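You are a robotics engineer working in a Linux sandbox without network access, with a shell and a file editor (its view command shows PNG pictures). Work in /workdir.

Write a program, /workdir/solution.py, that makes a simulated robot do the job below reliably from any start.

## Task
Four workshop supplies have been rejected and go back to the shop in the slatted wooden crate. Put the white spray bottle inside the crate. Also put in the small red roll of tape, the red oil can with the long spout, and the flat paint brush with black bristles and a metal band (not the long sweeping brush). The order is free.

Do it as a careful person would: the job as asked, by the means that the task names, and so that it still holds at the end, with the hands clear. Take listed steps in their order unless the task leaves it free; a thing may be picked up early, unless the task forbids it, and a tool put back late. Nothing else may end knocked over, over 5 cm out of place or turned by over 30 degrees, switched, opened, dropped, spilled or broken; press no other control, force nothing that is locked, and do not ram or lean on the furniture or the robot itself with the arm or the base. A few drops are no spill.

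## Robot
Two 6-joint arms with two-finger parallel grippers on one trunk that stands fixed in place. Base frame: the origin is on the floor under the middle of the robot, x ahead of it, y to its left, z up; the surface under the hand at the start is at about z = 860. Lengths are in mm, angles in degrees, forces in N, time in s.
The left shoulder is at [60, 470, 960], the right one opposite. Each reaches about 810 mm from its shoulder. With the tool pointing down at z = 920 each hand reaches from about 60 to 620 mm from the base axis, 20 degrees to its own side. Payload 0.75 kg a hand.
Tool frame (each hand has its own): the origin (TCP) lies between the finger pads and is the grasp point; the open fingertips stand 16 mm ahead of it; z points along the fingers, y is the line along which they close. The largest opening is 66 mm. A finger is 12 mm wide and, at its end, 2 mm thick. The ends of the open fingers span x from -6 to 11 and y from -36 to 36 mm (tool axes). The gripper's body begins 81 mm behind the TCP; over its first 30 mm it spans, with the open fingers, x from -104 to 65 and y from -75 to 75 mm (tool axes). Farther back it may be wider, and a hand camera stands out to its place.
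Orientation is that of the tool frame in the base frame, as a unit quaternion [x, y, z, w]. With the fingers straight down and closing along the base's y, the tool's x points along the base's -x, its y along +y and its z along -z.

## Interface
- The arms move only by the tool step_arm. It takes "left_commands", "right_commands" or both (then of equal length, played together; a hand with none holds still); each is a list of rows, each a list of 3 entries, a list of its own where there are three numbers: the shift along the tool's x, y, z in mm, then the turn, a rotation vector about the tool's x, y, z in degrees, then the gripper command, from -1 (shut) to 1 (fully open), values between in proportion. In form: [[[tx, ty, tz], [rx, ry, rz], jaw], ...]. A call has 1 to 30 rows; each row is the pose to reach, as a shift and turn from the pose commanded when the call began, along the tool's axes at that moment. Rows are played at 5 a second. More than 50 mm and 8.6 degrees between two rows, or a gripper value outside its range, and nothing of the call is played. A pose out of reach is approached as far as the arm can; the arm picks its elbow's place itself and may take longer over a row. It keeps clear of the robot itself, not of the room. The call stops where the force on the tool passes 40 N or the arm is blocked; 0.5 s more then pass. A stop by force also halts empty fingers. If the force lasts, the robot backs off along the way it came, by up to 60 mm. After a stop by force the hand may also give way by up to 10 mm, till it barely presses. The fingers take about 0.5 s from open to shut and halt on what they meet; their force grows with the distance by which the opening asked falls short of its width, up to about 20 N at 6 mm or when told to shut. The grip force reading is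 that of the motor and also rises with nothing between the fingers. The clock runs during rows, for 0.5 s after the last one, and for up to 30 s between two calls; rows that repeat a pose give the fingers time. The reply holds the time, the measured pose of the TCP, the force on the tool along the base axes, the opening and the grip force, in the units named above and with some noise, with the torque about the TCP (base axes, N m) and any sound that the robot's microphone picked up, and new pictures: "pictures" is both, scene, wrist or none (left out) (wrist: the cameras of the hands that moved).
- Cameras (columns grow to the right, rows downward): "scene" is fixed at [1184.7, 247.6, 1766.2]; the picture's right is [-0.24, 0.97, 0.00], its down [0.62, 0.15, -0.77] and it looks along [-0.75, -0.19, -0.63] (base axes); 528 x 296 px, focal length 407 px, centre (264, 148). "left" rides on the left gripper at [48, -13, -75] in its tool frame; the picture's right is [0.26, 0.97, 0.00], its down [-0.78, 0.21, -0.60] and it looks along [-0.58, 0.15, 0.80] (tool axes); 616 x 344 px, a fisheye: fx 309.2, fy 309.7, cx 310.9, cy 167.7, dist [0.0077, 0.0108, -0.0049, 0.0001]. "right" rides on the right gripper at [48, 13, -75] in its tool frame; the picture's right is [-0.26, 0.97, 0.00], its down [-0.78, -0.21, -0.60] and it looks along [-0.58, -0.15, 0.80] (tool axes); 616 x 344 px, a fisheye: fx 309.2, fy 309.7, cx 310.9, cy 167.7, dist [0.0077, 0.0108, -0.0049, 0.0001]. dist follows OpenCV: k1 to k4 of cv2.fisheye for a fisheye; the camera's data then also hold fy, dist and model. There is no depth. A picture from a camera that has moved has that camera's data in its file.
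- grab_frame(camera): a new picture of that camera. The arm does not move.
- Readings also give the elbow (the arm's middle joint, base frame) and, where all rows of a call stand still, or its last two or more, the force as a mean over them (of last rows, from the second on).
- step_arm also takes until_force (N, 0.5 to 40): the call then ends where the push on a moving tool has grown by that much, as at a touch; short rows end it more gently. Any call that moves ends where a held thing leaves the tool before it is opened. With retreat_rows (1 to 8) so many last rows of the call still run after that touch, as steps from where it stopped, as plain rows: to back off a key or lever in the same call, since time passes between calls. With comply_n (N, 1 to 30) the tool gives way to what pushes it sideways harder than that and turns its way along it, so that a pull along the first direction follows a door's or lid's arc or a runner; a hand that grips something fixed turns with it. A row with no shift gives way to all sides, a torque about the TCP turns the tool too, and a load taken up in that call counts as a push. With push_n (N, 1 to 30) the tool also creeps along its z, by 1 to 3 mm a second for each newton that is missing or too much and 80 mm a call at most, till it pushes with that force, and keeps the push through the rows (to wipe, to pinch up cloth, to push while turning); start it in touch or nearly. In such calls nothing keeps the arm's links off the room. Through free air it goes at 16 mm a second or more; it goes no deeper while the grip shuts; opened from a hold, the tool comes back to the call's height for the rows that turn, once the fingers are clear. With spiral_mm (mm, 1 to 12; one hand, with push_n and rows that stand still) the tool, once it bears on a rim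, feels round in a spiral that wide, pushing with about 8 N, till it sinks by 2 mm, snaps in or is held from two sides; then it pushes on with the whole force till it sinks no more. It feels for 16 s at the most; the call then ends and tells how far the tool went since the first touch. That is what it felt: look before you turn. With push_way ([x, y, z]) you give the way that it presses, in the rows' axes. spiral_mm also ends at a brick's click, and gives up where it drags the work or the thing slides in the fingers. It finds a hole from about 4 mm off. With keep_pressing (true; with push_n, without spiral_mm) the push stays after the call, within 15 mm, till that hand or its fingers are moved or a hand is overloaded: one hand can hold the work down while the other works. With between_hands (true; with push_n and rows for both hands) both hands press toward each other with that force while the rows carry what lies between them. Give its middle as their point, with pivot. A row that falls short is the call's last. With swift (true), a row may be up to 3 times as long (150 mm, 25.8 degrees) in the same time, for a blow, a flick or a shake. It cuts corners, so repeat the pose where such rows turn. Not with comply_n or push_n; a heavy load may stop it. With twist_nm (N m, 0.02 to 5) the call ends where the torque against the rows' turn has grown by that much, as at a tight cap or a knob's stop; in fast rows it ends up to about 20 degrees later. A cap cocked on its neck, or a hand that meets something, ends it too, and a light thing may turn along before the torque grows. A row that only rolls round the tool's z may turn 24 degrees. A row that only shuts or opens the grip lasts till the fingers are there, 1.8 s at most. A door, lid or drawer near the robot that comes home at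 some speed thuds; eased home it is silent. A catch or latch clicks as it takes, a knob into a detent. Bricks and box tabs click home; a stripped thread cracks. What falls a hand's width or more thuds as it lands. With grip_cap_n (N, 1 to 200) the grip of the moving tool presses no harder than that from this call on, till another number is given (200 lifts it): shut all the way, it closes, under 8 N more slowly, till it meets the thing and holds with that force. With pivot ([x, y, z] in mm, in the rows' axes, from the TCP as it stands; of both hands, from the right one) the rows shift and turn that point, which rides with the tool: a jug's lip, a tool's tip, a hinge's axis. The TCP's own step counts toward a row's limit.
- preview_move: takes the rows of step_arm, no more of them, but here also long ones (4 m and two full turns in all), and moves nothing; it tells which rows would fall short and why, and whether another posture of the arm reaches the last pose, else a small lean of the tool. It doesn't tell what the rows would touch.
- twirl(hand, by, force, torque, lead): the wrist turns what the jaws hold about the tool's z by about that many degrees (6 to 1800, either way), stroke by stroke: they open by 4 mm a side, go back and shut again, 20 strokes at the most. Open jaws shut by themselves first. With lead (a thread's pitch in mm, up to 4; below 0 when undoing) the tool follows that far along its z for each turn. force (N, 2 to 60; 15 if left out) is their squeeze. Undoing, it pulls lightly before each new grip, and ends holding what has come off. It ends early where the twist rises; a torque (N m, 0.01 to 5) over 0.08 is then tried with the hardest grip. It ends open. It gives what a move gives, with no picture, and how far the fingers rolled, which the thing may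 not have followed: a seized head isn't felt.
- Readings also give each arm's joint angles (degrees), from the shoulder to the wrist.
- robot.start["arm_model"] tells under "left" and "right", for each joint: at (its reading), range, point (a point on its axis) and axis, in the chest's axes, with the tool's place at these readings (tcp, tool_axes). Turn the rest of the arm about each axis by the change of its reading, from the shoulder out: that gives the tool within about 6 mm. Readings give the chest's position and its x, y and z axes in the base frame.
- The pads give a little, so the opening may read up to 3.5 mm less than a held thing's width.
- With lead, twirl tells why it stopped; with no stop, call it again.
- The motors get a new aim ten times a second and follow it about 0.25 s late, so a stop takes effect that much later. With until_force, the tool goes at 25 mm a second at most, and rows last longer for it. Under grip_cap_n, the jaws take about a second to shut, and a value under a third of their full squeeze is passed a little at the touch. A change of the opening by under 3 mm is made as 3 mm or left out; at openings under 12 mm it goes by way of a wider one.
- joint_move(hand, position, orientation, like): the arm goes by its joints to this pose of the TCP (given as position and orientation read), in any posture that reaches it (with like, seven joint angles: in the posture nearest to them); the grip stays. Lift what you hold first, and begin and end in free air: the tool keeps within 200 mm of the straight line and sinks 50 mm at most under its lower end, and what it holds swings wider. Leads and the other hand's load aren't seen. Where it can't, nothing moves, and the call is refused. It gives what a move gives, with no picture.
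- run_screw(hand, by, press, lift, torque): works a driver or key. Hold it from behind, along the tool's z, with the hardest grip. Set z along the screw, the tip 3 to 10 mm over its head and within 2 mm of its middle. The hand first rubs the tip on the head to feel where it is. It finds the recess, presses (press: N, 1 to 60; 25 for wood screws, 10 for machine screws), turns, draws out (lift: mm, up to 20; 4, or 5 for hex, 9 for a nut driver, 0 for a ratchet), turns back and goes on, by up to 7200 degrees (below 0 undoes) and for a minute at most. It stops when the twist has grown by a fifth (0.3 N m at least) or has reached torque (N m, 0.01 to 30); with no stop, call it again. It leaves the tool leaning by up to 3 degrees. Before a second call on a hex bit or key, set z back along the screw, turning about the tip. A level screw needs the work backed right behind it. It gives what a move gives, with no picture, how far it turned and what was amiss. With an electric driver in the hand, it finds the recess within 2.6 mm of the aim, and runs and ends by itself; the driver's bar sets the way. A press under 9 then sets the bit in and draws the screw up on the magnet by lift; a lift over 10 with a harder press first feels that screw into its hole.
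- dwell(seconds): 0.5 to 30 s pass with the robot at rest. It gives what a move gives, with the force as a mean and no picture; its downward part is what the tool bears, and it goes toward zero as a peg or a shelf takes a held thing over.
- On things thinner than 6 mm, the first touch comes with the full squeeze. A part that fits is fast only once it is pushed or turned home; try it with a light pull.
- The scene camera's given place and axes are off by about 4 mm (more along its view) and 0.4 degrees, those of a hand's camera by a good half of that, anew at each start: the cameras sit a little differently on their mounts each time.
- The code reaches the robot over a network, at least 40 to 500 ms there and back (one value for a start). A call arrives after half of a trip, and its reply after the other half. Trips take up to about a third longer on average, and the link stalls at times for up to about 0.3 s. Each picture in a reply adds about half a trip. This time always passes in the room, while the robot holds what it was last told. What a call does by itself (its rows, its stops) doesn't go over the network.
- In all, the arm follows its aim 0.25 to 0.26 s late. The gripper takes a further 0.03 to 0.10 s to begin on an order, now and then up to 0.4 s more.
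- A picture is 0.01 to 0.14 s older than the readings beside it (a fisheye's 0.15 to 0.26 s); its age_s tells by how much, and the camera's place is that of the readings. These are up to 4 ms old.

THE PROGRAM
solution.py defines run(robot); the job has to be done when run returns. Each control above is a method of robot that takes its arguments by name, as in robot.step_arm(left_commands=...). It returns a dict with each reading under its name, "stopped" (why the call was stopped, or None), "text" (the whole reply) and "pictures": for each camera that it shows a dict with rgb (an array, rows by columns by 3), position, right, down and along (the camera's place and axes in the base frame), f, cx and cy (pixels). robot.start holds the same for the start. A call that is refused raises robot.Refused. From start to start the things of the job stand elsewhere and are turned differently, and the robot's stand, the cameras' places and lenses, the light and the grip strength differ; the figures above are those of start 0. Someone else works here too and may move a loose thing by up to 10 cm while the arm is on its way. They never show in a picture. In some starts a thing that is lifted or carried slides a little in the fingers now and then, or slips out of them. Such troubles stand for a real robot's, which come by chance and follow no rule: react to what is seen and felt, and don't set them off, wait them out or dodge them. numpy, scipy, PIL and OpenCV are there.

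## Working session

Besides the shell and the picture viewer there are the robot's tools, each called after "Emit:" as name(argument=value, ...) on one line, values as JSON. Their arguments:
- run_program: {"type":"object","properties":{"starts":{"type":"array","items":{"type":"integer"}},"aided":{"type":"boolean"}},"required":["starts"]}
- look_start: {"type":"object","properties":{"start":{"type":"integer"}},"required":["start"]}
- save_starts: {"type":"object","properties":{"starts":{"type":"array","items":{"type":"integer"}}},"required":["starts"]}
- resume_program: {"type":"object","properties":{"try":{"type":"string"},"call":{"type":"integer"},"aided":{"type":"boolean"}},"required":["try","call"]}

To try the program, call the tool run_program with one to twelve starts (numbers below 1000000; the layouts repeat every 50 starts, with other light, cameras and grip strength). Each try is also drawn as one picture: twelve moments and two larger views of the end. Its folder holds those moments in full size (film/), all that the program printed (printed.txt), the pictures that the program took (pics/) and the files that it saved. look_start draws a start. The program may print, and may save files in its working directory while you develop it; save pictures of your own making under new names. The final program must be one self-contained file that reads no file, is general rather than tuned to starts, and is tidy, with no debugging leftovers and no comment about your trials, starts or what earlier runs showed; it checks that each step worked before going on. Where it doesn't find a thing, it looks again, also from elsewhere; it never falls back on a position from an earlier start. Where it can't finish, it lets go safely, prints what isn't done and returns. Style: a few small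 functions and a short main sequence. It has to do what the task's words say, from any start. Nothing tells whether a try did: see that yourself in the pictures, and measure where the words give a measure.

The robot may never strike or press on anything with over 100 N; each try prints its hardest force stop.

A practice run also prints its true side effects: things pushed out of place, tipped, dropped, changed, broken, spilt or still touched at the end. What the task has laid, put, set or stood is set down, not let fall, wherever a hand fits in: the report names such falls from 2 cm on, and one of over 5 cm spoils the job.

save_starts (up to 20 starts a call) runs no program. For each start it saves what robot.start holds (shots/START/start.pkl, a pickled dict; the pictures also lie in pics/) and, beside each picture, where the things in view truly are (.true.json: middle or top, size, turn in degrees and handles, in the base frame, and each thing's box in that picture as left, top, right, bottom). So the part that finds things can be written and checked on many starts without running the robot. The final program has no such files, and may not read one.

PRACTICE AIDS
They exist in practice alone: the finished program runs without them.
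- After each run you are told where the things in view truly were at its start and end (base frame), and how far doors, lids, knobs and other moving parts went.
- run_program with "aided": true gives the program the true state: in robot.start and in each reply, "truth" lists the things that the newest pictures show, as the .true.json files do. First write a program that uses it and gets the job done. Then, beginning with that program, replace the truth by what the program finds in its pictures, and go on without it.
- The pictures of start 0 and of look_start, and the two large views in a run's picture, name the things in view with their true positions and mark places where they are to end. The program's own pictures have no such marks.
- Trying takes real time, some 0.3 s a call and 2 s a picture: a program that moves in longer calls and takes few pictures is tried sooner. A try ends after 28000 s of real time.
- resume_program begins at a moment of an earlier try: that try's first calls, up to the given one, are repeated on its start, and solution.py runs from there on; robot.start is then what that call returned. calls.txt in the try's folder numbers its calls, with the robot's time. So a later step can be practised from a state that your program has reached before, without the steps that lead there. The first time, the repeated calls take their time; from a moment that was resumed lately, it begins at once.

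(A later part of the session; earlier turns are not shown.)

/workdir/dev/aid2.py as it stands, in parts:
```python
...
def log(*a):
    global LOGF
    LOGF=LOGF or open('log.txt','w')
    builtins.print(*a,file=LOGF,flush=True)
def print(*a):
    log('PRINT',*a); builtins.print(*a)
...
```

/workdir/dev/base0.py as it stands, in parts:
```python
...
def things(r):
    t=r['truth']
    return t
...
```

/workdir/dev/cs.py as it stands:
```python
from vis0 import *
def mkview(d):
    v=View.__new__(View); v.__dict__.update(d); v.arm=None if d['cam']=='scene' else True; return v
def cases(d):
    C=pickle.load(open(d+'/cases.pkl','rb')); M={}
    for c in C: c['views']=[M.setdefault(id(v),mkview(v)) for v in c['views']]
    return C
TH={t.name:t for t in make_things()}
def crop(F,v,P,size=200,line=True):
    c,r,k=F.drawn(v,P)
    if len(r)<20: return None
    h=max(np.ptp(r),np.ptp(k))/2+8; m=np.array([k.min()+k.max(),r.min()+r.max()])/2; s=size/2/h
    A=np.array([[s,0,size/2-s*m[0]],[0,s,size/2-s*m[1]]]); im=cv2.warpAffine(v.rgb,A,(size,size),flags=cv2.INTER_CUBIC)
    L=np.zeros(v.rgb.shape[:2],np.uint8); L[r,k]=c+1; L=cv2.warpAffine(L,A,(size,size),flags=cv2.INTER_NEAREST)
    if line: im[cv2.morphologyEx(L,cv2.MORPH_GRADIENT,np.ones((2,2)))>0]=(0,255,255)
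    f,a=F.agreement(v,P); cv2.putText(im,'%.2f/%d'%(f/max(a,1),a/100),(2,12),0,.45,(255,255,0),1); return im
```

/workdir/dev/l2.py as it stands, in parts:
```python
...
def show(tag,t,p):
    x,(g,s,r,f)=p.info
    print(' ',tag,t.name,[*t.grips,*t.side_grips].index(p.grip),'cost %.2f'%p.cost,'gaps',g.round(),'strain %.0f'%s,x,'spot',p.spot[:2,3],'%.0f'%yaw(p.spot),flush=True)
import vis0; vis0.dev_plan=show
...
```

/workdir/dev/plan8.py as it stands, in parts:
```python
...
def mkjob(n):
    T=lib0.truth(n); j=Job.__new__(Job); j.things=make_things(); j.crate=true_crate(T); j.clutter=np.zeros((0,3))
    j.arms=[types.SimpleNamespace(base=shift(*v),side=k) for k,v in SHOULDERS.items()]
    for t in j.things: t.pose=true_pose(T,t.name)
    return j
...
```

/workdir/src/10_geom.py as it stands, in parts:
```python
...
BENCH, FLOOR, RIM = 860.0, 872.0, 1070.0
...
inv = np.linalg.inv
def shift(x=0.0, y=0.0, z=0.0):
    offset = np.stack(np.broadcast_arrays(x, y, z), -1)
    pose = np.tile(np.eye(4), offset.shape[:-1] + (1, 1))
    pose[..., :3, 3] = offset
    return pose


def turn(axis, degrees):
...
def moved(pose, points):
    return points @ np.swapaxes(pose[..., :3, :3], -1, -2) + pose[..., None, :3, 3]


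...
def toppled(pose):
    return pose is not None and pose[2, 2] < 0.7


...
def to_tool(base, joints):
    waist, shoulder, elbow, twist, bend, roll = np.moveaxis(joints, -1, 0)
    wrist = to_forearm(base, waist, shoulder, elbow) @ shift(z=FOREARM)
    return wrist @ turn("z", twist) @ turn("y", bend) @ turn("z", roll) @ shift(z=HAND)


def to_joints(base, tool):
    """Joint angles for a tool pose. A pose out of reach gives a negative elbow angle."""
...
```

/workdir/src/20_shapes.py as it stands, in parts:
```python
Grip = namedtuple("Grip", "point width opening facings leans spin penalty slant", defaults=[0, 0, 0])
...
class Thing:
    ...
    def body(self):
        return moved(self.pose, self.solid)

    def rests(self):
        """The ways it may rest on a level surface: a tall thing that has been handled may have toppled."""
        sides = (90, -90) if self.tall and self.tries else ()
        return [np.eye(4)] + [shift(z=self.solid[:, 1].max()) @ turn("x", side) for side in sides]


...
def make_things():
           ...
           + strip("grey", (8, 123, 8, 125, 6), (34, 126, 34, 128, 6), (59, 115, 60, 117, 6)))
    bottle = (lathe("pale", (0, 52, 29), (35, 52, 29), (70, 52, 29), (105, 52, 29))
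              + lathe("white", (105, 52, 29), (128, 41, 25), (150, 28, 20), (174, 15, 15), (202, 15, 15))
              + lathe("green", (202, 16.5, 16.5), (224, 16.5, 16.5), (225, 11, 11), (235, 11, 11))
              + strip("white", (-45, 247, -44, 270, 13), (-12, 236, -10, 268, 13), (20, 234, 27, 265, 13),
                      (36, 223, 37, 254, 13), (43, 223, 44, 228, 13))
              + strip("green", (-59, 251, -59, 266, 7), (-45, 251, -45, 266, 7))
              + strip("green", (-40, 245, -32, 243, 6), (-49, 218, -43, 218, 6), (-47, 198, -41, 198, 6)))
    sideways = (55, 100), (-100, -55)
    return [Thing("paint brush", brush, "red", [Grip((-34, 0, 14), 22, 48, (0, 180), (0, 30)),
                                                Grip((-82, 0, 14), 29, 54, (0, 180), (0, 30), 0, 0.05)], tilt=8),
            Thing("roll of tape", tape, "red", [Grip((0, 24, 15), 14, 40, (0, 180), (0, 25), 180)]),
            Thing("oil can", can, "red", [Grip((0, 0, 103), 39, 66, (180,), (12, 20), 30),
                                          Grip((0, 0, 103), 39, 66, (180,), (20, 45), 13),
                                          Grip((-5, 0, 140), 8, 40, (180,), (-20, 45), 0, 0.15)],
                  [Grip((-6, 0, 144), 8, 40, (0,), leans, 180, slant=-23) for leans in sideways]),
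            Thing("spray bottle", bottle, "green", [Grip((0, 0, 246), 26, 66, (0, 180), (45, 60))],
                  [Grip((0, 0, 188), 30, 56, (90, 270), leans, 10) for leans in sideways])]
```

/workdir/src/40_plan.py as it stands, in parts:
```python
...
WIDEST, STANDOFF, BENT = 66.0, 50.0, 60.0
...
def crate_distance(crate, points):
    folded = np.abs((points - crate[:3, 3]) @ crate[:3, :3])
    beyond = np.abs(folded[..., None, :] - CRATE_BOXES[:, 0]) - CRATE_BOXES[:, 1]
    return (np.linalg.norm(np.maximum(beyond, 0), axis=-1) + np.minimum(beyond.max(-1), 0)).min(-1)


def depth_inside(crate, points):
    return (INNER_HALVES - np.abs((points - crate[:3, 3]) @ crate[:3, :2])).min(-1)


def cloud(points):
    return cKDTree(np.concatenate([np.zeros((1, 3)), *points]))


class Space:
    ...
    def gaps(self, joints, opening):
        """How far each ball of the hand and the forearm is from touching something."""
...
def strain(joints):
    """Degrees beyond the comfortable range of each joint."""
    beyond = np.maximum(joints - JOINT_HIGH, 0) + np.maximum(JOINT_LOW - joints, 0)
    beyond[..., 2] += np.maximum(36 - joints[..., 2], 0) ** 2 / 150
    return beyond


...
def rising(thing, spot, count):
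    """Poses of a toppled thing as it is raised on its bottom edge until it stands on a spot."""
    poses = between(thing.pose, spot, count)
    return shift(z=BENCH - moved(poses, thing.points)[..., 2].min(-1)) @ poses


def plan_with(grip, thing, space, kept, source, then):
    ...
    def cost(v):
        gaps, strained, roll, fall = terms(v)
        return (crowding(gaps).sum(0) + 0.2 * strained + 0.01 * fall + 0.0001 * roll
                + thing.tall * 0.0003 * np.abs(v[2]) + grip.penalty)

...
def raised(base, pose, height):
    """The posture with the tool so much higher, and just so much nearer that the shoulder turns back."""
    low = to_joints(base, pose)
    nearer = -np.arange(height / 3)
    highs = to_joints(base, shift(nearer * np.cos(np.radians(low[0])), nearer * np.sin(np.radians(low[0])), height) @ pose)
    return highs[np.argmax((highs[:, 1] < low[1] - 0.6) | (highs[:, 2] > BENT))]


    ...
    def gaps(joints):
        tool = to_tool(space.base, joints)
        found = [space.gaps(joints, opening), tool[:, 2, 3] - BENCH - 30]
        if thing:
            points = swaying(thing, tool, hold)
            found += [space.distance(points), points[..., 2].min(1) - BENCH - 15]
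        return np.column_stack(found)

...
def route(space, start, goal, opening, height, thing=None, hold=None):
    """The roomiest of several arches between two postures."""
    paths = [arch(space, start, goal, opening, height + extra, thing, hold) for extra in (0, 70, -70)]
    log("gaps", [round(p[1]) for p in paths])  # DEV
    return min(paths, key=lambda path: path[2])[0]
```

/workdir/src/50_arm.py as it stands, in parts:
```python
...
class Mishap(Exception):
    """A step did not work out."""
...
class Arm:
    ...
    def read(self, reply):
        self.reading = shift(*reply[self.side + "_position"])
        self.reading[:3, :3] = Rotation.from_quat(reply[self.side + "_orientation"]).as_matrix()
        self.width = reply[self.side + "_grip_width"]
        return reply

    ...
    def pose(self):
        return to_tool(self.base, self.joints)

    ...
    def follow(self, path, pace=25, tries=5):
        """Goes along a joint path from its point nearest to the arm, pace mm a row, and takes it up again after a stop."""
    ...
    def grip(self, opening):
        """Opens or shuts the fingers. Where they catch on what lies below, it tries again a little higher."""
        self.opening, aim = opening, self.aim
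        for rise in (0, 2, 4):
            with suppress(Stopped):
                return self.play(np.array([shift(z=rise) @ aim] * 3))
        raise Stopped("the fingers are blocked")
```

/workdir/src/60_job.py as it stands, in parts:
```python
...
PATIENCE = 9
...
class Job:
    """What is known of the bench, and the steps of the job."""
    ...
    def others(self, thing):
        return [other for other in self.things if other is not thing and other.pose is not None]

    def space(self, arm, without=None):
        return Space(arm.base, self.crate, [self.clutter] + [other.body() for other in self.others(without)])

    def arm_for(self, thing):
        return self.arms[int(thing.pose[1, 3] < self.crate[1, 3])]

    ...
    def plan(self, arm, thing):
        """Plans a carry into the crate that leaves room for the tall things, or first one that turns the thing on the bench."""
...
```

View /workdir/view/sc.png

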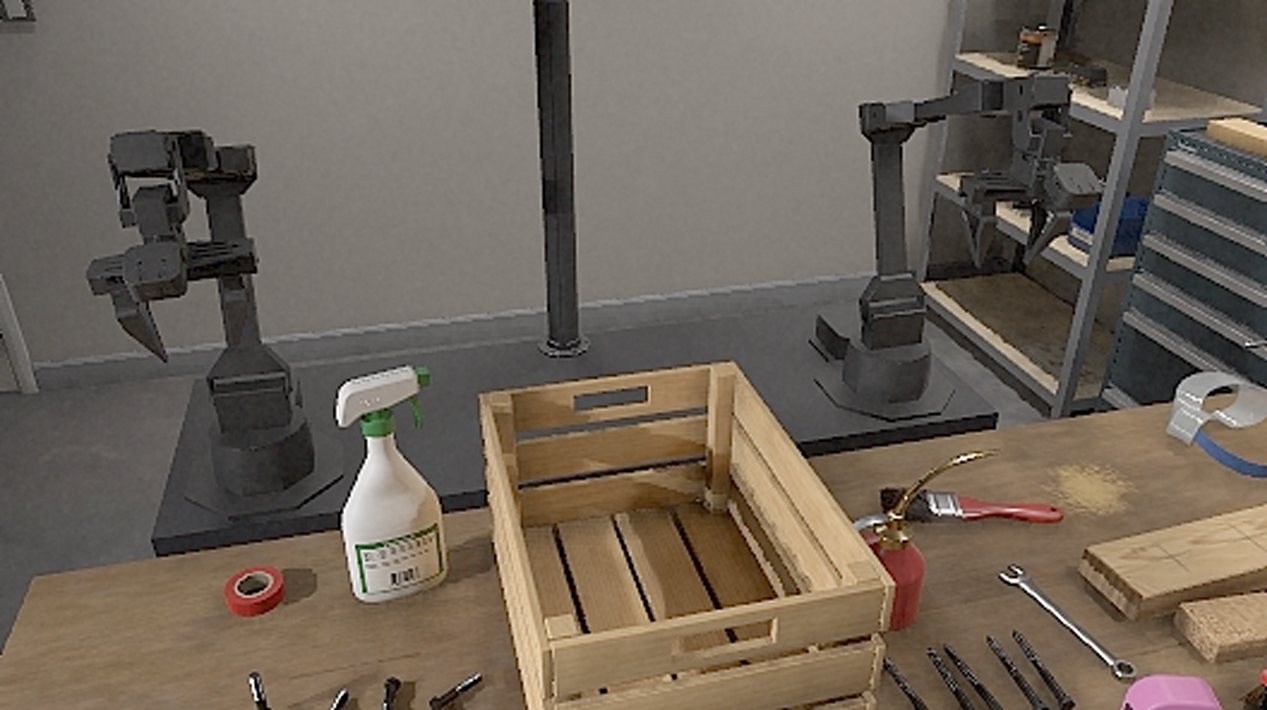

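```bash
cd /workdir && cat > dev/l3.py <<'E'
from cs import *
from plan8 import mkjob
import vis0
def show(tag,t,p):
    global last
    if tag=='plan': last=p
vis0.dev_plan=show
rg=np.random.default_rng(int(sys.argv[1])); out=[]
for n in range(int(sys.argv[1]),40,2):
    j=mkjob(n); k=2+(n//2)%2; t=j.things[k]; src=t.pose; t.tries=1
    for o in j.things[:k]: o.pose=j.crate@shift(100*j.things.index(o)-100,0,12); o.packed=True
    for _ in range(1000):
        c=src[:3,3]+rg.uniform(0,.6)*(j.crate-src)[:3,3]+rg.normal(size=3)*60
        P=shift(c[0],c[1],BENCH)@turn('z',rg.uniform(0,360))@t.rests()[rg.integers(1,3)]@shift(z=-60)@turn('z',rg.choice([19,-31]) if k==2 else 0)
        X=moved(P,t.solid)
        if c[0]>280 and c[0]<600 and crate_distance(j.crate,X).min()>3 and depth_inside(j.crate,X).max()<0 and cloud([o.body() for o in j.others(t)]).query(X)[0].min()>8: break
    t.pose=P; a=j.arm_for(t); t0=time.time()
    try: j.plan(a,t)
    except Exception as e: pass
    p=last; x,(g,s,r,f)=p.info; Q=to_joints(a.base,rising(t,p.spot,30)@p.hold)
    dense=j.space(a,t).gaps(Q,p.grip.width).min()
    print(n,t.name[-3:],P[:2,3].round(),(100*P[:2,2]).round(),'cost %.2f'%p.cost,'gap %.0f dense %.0f'%(g.min(),dense),'strain %.0f %.0f'%(s,strain(Q).sum(1).max()),'jump %.0f'%np.abs(np.diff(Q,axis=0)).max(),x[1:6].round(1),'%.0fs'%(time.time()-t0),flush=True)
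E
cd dev && (OMP_NUM_THREADS=1 python l3.py 0 > /tmp/a0 & OMP_NUM_THREADS=1 python l3.py 1 > /tmp/a1; wait; cat /tmp/a0 /tmp/a1)
```

```text
0 can [433. 143.] [-43.  90.] cost 0.04 gap 50 dense 54 strain 0 0 jump 3 [-91.3  37.3  -1.    1.    0.8] 4s
2 tle [ 535. -262.] [-25. -97.] cost 0.03 gap 66 dense 73 strain 0 0 jump 6 [-74.2  -3.1  -0.4  -0.8  -0.1] 2s
4 can [313. 282.] [   7. -100.] cost 0.22 gap 21 dense 21 strain 0 0 jump 4 [100.   67.4   1.    0.9  -0.9] 5s
6 tle [ 595. -260.] [-100.  -10.] cost 0.17 gap 26 dense 32 strain 0 0 jump 4 [-74.8 -10.   -1.   -1.   -0.9] 4s
8 can [419. 144.] [-97.  24.] cost 0.04 gap 73 dense 73 strain 0 0 jump 6 [-75.9  70.2  -0.9   0.9   0.8] 5s
10 tle [ 405. -302.] [-95.  33.] cost 0.10 gap 34 dense 42 strain 0 0 jump 9 [ 55.  -10.   -1.   -1.   -0.1] 4s
12 can [459. 417.] [  -9. -100.] cost 0.16 gap 30 dense 30 strain 0 0 jump 3 [99.9 50.9  0.7  0.8 -0.8] 4s
14 tle [ 568. -263.] [-95. -30.] cost 0.02 gap 66 dense 66 strain 0 0 jump 4 [-85.4  -5.9  -0.9  -1.    0.3] 3s
16 can [334. 236.] [46. 89.] cost 0.05 gap 63 dense 69 strain 0 0 jump 4 [ 56.3 -85.7  -0.3   1.    0.3] 4s
18 tle [ 268. -319.] [100.   4.] cost 0.07 gap 38 dense 38 strain 0 0 jump 6 [91.9 10.   1.  -1.   0.2] 4s
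20 can [399. 412.] [ 63. -78.] cost 0.07 gap 48 dense 48 strain 0 0 jump 11 [100.  -85.5   1.    1.   -1. ] 5s
22 tle [ 415. -307.] [-99.  15.] cost 0.02 gap 67 dense 72 strain 0 0 jump 4 [-90.9  -9.9  -0.5  -1.   -1. ] 4s
24 can [398. 232.] [ 99. -11.] cost 0.07 gap 51 dense 56 strain 0 0 jump 6 [93.6 84.6  0.7  1.   0.9] 5s
26 tle [ 406. -306.] [-83. -56.] cost 0.02 gap 63 dense 73 strain 0 0 jump 4 [-84.3   9.2  -0.9  -1.    0.1] 3s
28 can [406. 337.] [-99. -15.] cost 0.06 gap 66 dense 66 strain 0 0 jump 8 [-58.8 126.8  -0.4   1.    0.6] 4s
30 tle [ 457. -214.] [-94. -35.] cost 0.02 gap 72 dense 74 strain 0 0 jump 4 [-77.8  -0.   -0.8  -0.9  -0.8] 3s
32 can [469. 108.] [-89.  46.] cost 0.07 gap 53 dense 66 strain 0 0 jump 4 [-55.1 117.5  -1.    1.    0.5] 6s
34 tle [ 445. -198.] [ 14. -99.] cost 0.11 gap 29 dense 44 strain 0 0 jump 7 [-55.5  -9.8   0.1  -1.   -1. ] 4s
36 can [371. 301.] [ 85. -53.] cost 0.06 gap 48 dense 48 strain 0 0 jump 5 [85.1 52.   0.9  0.1 -0.9] 4s
38 tle [ 323. -215.] [-61. -79.] cost 0.02 gap 80 dense 80 strain 0 0 jump 3 [-87.1  -0.    0.2  -0.6  -1. ] 3s
1 can [326.  74.] [  9. 100.] cost 0.06 gap 52 dense 52 strain 0 0 jump 4 [-82.1  80.6  -1.    1.    0.6] 6s
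3 tle [ 431. -180.] [-91. -41.] cost 0.01 gap 74 dense 74 strain 0 0 jump 3 [-90.   -8.1  -0.7  -1.    0.2] 4s
5 can [416. 210.] [-82.  57.] cost 0.04 gap 56 dense 61 strain 0 0 jump 7 [-75.3  46.8  -1.    1.    0.8] 5s
7 tle [ 424. -361.] [98. 21.] cost 0.31 gap 25 dense 25 strain 1 1 jump 13 [100.   10.   -0.6  -1.    0.3] 3s
9 can [465. 235.] [-97. -26.] cost 0.16 gap 43 dense 42 strain 0 0 jump 7 [-60.1 161.3  -0.4   1.   -0.5] 5s
11 tle [ 233. -296.] [ 99. -11.] cost 0.03 gap 74 dense 75 strain 0 0 jump 12 [66.1  9.9  0.6 -0.2  0.6] 4s
13 can [389. 447.] [ 62. -79.] cost 0.05 gap 73 dense 73 strain 0 0 jump 4 [79.8 80.   0.7  0.1 -1. ] 4s
15 tle [ 309. -103.] [-23. -97.] cost 0.03 gap 44 dense 82 strain 0 0 jump 4 [-86.5   9.6  -0.4  -1.    0.3] 3s
17 can [418. 123.] [-67.  74.] cost 0.03 gap 63 dense 66 strain 0 0 jump 4 [-88.4  44.   -1.    1.    0.8] 5s
19 tle [ 338. -245.] [ 79. -61.] cost 0.05 gap 40 dense 87 strain 0 0 jump 14 [77.2  1.1  0.1 -1.  -0.3] 3s
21 can [489. 314.] [-93.  36.] cost 0.06 gap 62 dense 62 strain 0 0 jump 10 [-55.1  92.   -0.7   1.    0.9] 5s
23 tle [ 425. -229.] [ 99. -15.] cost 0.23 gap 59 dense 59 strain 1 0 jump 13 [100.   10.   -0.9  -0.4  -0.2] 4s
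25 can [528. 129.] [-78.  62.] cost 0.05 gap 64 dense 64 strain 0 0 jump 6 [-58.4  90.   -1.    1.    0.7] 5s
27 tle [ 383. -270.] [-46. -89.] cost 0.02 gap 68 dense 76 strain 0 0 jump 5 [-89.3   0.    0.6  -0.8  -0.1] 3s
29 can [480. 165.] [45. 89.] cost 0.06 gap 59 dense 66 strain 0 0 jump 7 [55.9 52.6  0.1  1.  -0.8] 4s
31 tle [ 372. -178.] [-23. -97.] cost 0.05 gap 42 dense 61 strain 0 0 jump 8 [58.4  0.6 -0.1 -1.   0.7] 4s
33 can [285. 193.] [ 98. -22.] cost 0.05 gap 63 dense 63 strain 0 0 jump 5 [61.9 44.8  1.   1.  -0.8] 5s
35 tle [ 531. -213.] [-90. -44.] cost 0.03 gap 53 dense 66 strain 0 0 jump 5 [-87.5  -1.2  -1.   -1.    0.5] 4s
37 can [430. 232.] [77. 64.] cost 0.05 gap 63 dense 63 strain 0 0 jump 5 [ 72.8 -94.   -0.7   0.9   0.8] 4s
39 tle [ 413. -308.] [-93.  37.] cost 0.15 gap 24 dense 36 strain 0 0 jump 10 [-55.3  -9.6   0.1  -0.9   0.2] 2s
```

```bash
cd /workdir && python - <<'E'
def sub(f,a,b,n=1):
    s=open(f).read(); assert s.count(a)>=1,(f,a); open(f,'w').write(s.replace(a,b) if n==0 else s.replace(a,b,n))
s='src/20_shapes.py'
sub(s,'sideways = (55, 100), (-100, -55)','sideways = {180: (55, 90), 0: (-90, -55)}')
sub(s,'[Grip((-6, 0, 144), 8, 40, (0,), leans, 180, slant=-23) for leans in sideways]','[Grip((-6, 0, 144), 8, 40, (facing,), leans, 110, slant=-23) for facing, leans in sideways.items()]')
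sub(s,'[Grip((0, 0, 188), 30, 56, (90, 270), leans, 10) for leans in sideways]','[Grip((0, 0, 188), 30, 56, (90, 270), leans) for leans in sideways.values()]')
p='src/40_plan.py'
sub(p,'''                + thing.tall * 0.0003 * np.abs(v[2]) + grip.penalty)''','''                + thing.tall * 0.0003 * np.abs(v[2]) + toppled(source) * 0.1 * np.hypot(v[3], v[4]) + grip.penalty)''')
E
cat > dev/drop.py <<'E'


real_bring=Job.bring; real_init=Job.__init__
def bring(self,arm,thing,plan,hold):
    if not thing.tall or hasattr(thing,'dropped'): return real_bring(self,arm,thing,plan,hold)
    thing.dropped=1
    path = route(self.space(arm, thing), raised(arm.base, arm.pose, 40), raised(arm.base, plan.release @ hold, 25), plan.grip.width, RIM + plan.grip.point[2] + 45, thing, hold)
    P=to_tool(arm.base,path)@inv(hold); rg=np.random.default_rng(int(thing.pose[0,3]*100))
    ok=np.flatnonzero((P[:,2,3]>BENCH+130)&(depth_inside(self.crate,P[:,:3,3])<-50)); k=rg.choice(ok) if len(ok) else 5
    arm.follow([arm.joints,path[0]],12); arm.follow(path[:k]); log('DROP',P[k,:3,3])
    arm.opening=WIDEST; arm.follow(path[k-1:k+3]); raise Mishap('test drop')
def init(self,robot):
    real_init(self,robot)
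    for t in self.things[:2]: t.tries=PATIENCE
Job.bring=bring; Job.__init__=init
E
dev/mk.sh dev/drop.py
```

```text
(no output)
```

Emit:
run_program(starts=[1,2,3,6], aided=true)

```text
start 1: the program ran to its end; ended at 493 s after 272 calls; force stops 5, the hardest at 43 N; side effects: none; picture: runs/014_start1/film.png
truly, at the start (base frame, mm): spray bottle middle [338.0, -323.0, 995.0], turned 143.0 degrees; wooden crate middle [470.0, -90.0, 965.0], turned -180.0 degrees; insulating tape middle [430.0, -562.0, 869.0], turned -96.0 degrees; oil can middle [358.0, 167.0, 953.0], turned -175.0 degrees; paint brush middle [319.0, 371.0, 868.0], turned -26.0 degrees; spray bottle trigger middle [367.0, -345.0, 1085.0], turned to -0.0 degrees (shut 0.0, open 20.0); hex bolt middle [482.0, -488.0, 888.0], turned -163.0 degrees; hex bolt middle [502.0, -423.0, 866.0], turned -109.0 degrees; hex bolt middle [503.0, -371.0, 866.0], turned 83.0 degrees; pine test block middle [535.0, 550.0, 879.0], turned -177.0 degrees; hex nut middle [538.0, -482.0, 864.0], turned 180.0 degrees; hex nut middle [551.0, -394.0, 864.0], turned -134.0 degrees; hex nut middle [568.0, -419.0, 864.0], turned -157.0 degrees; 9/16 inch spanner middle [565.0, 345.0, 864.0], turned -172.0 degrees; safety goggles middle [320.0, 790.0, 897.0], turned -80.0 degrees; flat washer middle [586.0, -472.0, 861.0], turned -169.0 degrees
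truly, at the end (base frame, mm): spray bottle middle [340.0, -161.0, 1007.0], turned -95.0 degrees; wooden crate middle [480.0, -105.0, 965.0], turned 178.0 degrees; insulating tape middle [430.0, -562.0, 869.0], turned -96.0 degrees; oil can middle [452.0, -115.0, 965.0], turned 143.0 degrees; paint brush middle [319.0, 371.0, 868.0], turned -26.0 degrees; spray bottle trigger middle [343.0, -125.0, 1097.0], turned to -0.0 degrees (shut 0.0, open 20.0); hex bolt middle [482.0, -488.0, 888.0], turned -163.0 degrees; hex bolt middle [502.0, -423.0, 866.0], turned -109.0 degrees; hex bolt middle [503.0, -371.0, 866.0], turned 83.0 degrees; pine test block middle [535.0, 550.0, 879.0], turned -177.0 degrees; hex nut middle [538.0, -482.0, 864.0], turned 180.0 degrees; hex nut middle [551.0, -394.0, 864.0], turned -134.0 degrees; safety goggles middle [320.0, 790.0, 897.0], turned -80.0 degrees; hex nut middle [568.0, -419.0, 864.0], turned -157.0 degrees; flat washer middle [586.0, -472.0, 861.0], turned -169.0 degrees
truly, parts that move: spray bottle trigger turns from 0 (shut) to 20 (open) degrees: -0 at the start, -0 to -0 on the way, -0 at the end; hanger wheel turns from 0 (shut) to 360 (open) degrees: 0 at the start, 0 to 5.7 on the way, 5.7 at the end
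Setback: test drop
Setback: stopped in row 3 (left hand): the force on the tool passed its limit at 40 N (the readings are from after the stop); the commanded pose is now the measured one
Setback: test drop
The paint brush is NOT in the crate.
The roll of tape is NOT in the crate.
The oil can is in the crate.
The spray bottle is in the crate.

start 2: the program ran to its end; ended at 945 s after 565 calls; force stops 0; side effects: lag screw was pushed out of place; spray is still touched; spray was dropped, not set down; spray bottle was let fall 11 cm into its place; picture: runs/014_start2/film.png
truly, at the start (base frame, mm): spray bottle middle [388.0, -312.0, 995.0], turned 36.0 degrees; wooden crate middle [470.0, -40.0, 965.0], turned -180.0 degrees; insulating tape middle [377.0, -461.0, 869.0], turned 63.0 degrees; oil can middle [437.0, 206.0, 953.0], turned 32.0 degrees; paint brush middle [361.0, 429.0, 868.0], turned 79.0 degrees; hex bolt middle [482.0, -438.0, 888.0], turned -163.0 degrees; hex bolt middle [502.0, -373.0, 866.0], turned -109.0 degrees; hex nut middle [538.0, -432.0, 864.0], turned 180.0 degrees; pine test block middle [535.0, 600.0, 879.0], turned -177.0 degrees; 9/16 inch spanner middle [565.0, 395.0, 864.0], turned -172.0 degrees; hex nut middle [551.0, -344.0, 864.0], turned -134.0 degrees; hex nut middle [568.0, -369.0, 864.0], turned -157.0 degrees; flat washer middle [586.0, -422.0, 861.0], turned -169.0 degrees; flat washer middle [614.0, -397.0, 861.0], turned -158.0 degrees; sanding block middle [630.0, 560.0, 875.0], turned -94.0 degrees; flat washer middle [629.0, -438.0, 861.0], turned -180.0 degrees
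truly, at the end (base frame, mm): spray bottle middle [206.0, -176.0, 901.0], turned -103.0 degrees; wooden crate middle [471.0, -37.0, 965.0], turned 179.0 degrees; insulating tape middle [377.0, -461.0, 869.0], turned 63.0 degrees; oil can middle [628.0, 187.0, 893.0], turned 90.0 degrees; paint brush middle [361.0, 429.0, 868.0], turned 79.0 degrees; hex bolt middle [482.0, -438.0, 888.0], turned -163.0 degrees; hex bolt middle [502.0, -373.0, 866.0], turned -109.0 degrees; pine test block middle [535.0, 600.0, 879.0], turned -177.0 degrees; hex nut middle [538.0, -432.0, 864.0], turned 180.0 degrees; 9/16 inch spanner middle [565.0, 395.0, 864.0], turned -172.0 degrees; hex nut middle [551.0, -344.0, 864.0], turned -134.0 degrees; hex nut middle [568.0, -369.0, 864.0], turned -157.0 degrees
truly, parts that move: spray bottle trigger turns from 0 (shut) to 20 (open) degrees: -0 at the start, -0 to -0 on the way, -0 at the end; hanger wheel turns from 0 (shut) to 360 (open) degrees: 0 at the start, 0 to 0 on the way, 0 at the end
Setback: test drop
Setback: there is no room to take the oil can to the crate
Setback: there is no room to take the oil can to the crate
Setback: there is no room to take the oil can to the crate
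Setback: test drop
Setback: there is no room to take the spray bottle to the crate
Setback: there is no room to take the spray bottle to the crate
The paint brush is NOT in the crate.
The roll of tape is NOT in the crate.
The oil can is NOT in the crate.
The spray bottle is NOT in the crate.

start 3: the program ran to its end; ended at 715 s after 388 calls; force stops 0; side effects: bolt was pushed out of place; picture: runs/014_start3/film.png
truly, at the start (base frame, mm): spray bottle middle [327.0, -175.0, 995.0], turned 7.0 degrees; wooden crate middle [470.0, 60.0, 965.0], turned -180.0 degrees; insulating tape middle [349.0, -452.0, 869.0], turned -35.0 degrees; oil can middle [403.0, 321.0, 953.0], turned 16.0 degrees; paint brush middle [374.0, 517.0, 868.0], turned 78.0 degrees; 9/16 inch spanner middle [565.0, 495.0, 864.0], turned -172.0 degrees; pine test block middle [535.0, 700.0, 879.0], turned -177.0 degrees; hex bolt middle [503.0, -221.0, 866.0], turned 83.0 degrees; flat washer middle [586.0, -322.0, 861.0], turned -169.0 degrees; lag screw middle [618.0, 427.0, 866.0], turned -93.0 degrees; lag screw middle [618.0, 397.0, 866.0], turned -91.0 degrees
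truly, at the end (base frame, mm): spray bottle middle [656.0, -213.0, 888.0], turned 116.0 degrees; wooden crate middle [470.0, 61.0, 965.0], turned -180.0 degrees; insulating tape middle [349.0, -452.0, 869.0], turned -35.0 degrees; oil can middle [498.0, 33.0, 965.0], turned 144.0 degrees; paint brush middle [374.0, 517.0, 868.0], turned 78.0 degrees; hex bolt middle [482.0, -338.0, 888.0], turned -163.0 degrees; 9/16 inch spanner middle [565.0, 495.0, 864.0], turned -172.0 degrees; hex nut middle [538.0, -332.0, 864.0], turned 180.0 degrees; pine test block middle [535.0, 700.0, 879.0], turned -177.0 degrees
truly, parts that move: spray bottle trigger turns from 0 (shut) to 20 (open) degrees: -0 at the start, -0 to -0 on the way, -0 at the end; hanger wheel turns from 0 (shut) to 360 (open) degrees: 0 at the start, 0 to 0 on the way, 0 at the end
Setback: test drop
Setback: test drop
Setback: there is no room to take the spray bottle to the crate
Setback: there is no room to take the spray bottle to the crate
The paint brush is NOT in the crate.
The roll of tape is NOT in the crate.
The oil can is in the crate.
The spray bottle is NOT in the crate.

start 6: the program ran to its end; ended at 347 s after 210 calls; force stops 0; side effects: none; picture: runs/014_start6/film.png
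truly, at the start (base frame, mm): spray bottle middle [362.0, -276.0, 995.0], turned 160.0 degrees; wooden crate middle [520.0, -40.0, 965.0], turned -180.0 degrees; insulating tape middle [488.0, -535.0, 869.0], turned -82.0 degrees; oil can middle [499.0, 248.0, 953.0], turned 107.0 degrees; paint brush middle [302.0, 332.0, 868.0], turned 112.0 degrees; spray bottle trigger middle [397.0, -288.0, 1085.0], turned to -0.0 degrees (shut 0.0, open 20.0); hex bolt middle [532.0, -438.0, 888.0], turned -163.0 degrees; hex bolt middle [552.0, -373.0, 866.0], turned -109.0 degrees; hex bolt middle [553.0, -321.0, 866.0], turned 83.0 degrees; hex nut middle [588.0, -432.0, 864.0], turned 180.0 degrees; pine test block middle [585.0, 600.0, 879.0], turned -177.0 degrees; 9/16 inch spanner middle [615.0, 395.0, 864.0], turned -172.0 degrees; hex nut middle [601.0, -344.0, 864.0], turned -134.0 degrees; hex bolt middle [552.0, -254.0, 866.0], turned -143.0 degrees; hex nut middle [618.0, -369.0, 864.0], turned -157.0 degrees; safety goggles middle [370.0, 840.0, 897.0], turned -80.0 degrees
truly, at the end (base frame, mm): spray bottle middle [419.0, -84.0, 1007.0], turned -132.0 degrees; wooden crate middle [520.0, -40.0, 965.0], turned -180.0 degrees; insulating tape middle [488.0, -535.0, 869.0], turned -82.0 degrees; oil can middle [553.0, -64.0, 965.0], turned 140.0 degrees; paint brush middle [302.0, 332.0, 868.0], turned 112.0 degrees; hex bolt middle [532.0, -438.0, 888.0], turned -163.0 degrees; hex bolt middle [552.0, -373.0, 866.0], turned -109.0 degrees; hex bolt middle [553.0, -321.0, 866.0], turned 83.0 degrees; hex nut middle [588.0, -432.0, 864.0], turned 180.0 degrees; spray bottle trigger middle [444.0, -57.0, 1097.0], turned to -0.0 degrees (shut 0.0, open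 20.0)
truly, parts that move: spray bottle trigger turns from 0 (shut) to 20 (open) degrees: -0 at the start, -0 to -0 on the way, -0 at the end; hanger wheel turns from 0 (shut) to 360 (open) degrees: 0 at the start, 0 to 0 on the way, 0 at the end
Setback: test drop
Setback: test drop
The paint brush is NOT in the crate.
The roll of tape is NOT in the crate.
The oil can is in the crate.
The spray bottle is in the crate.
```

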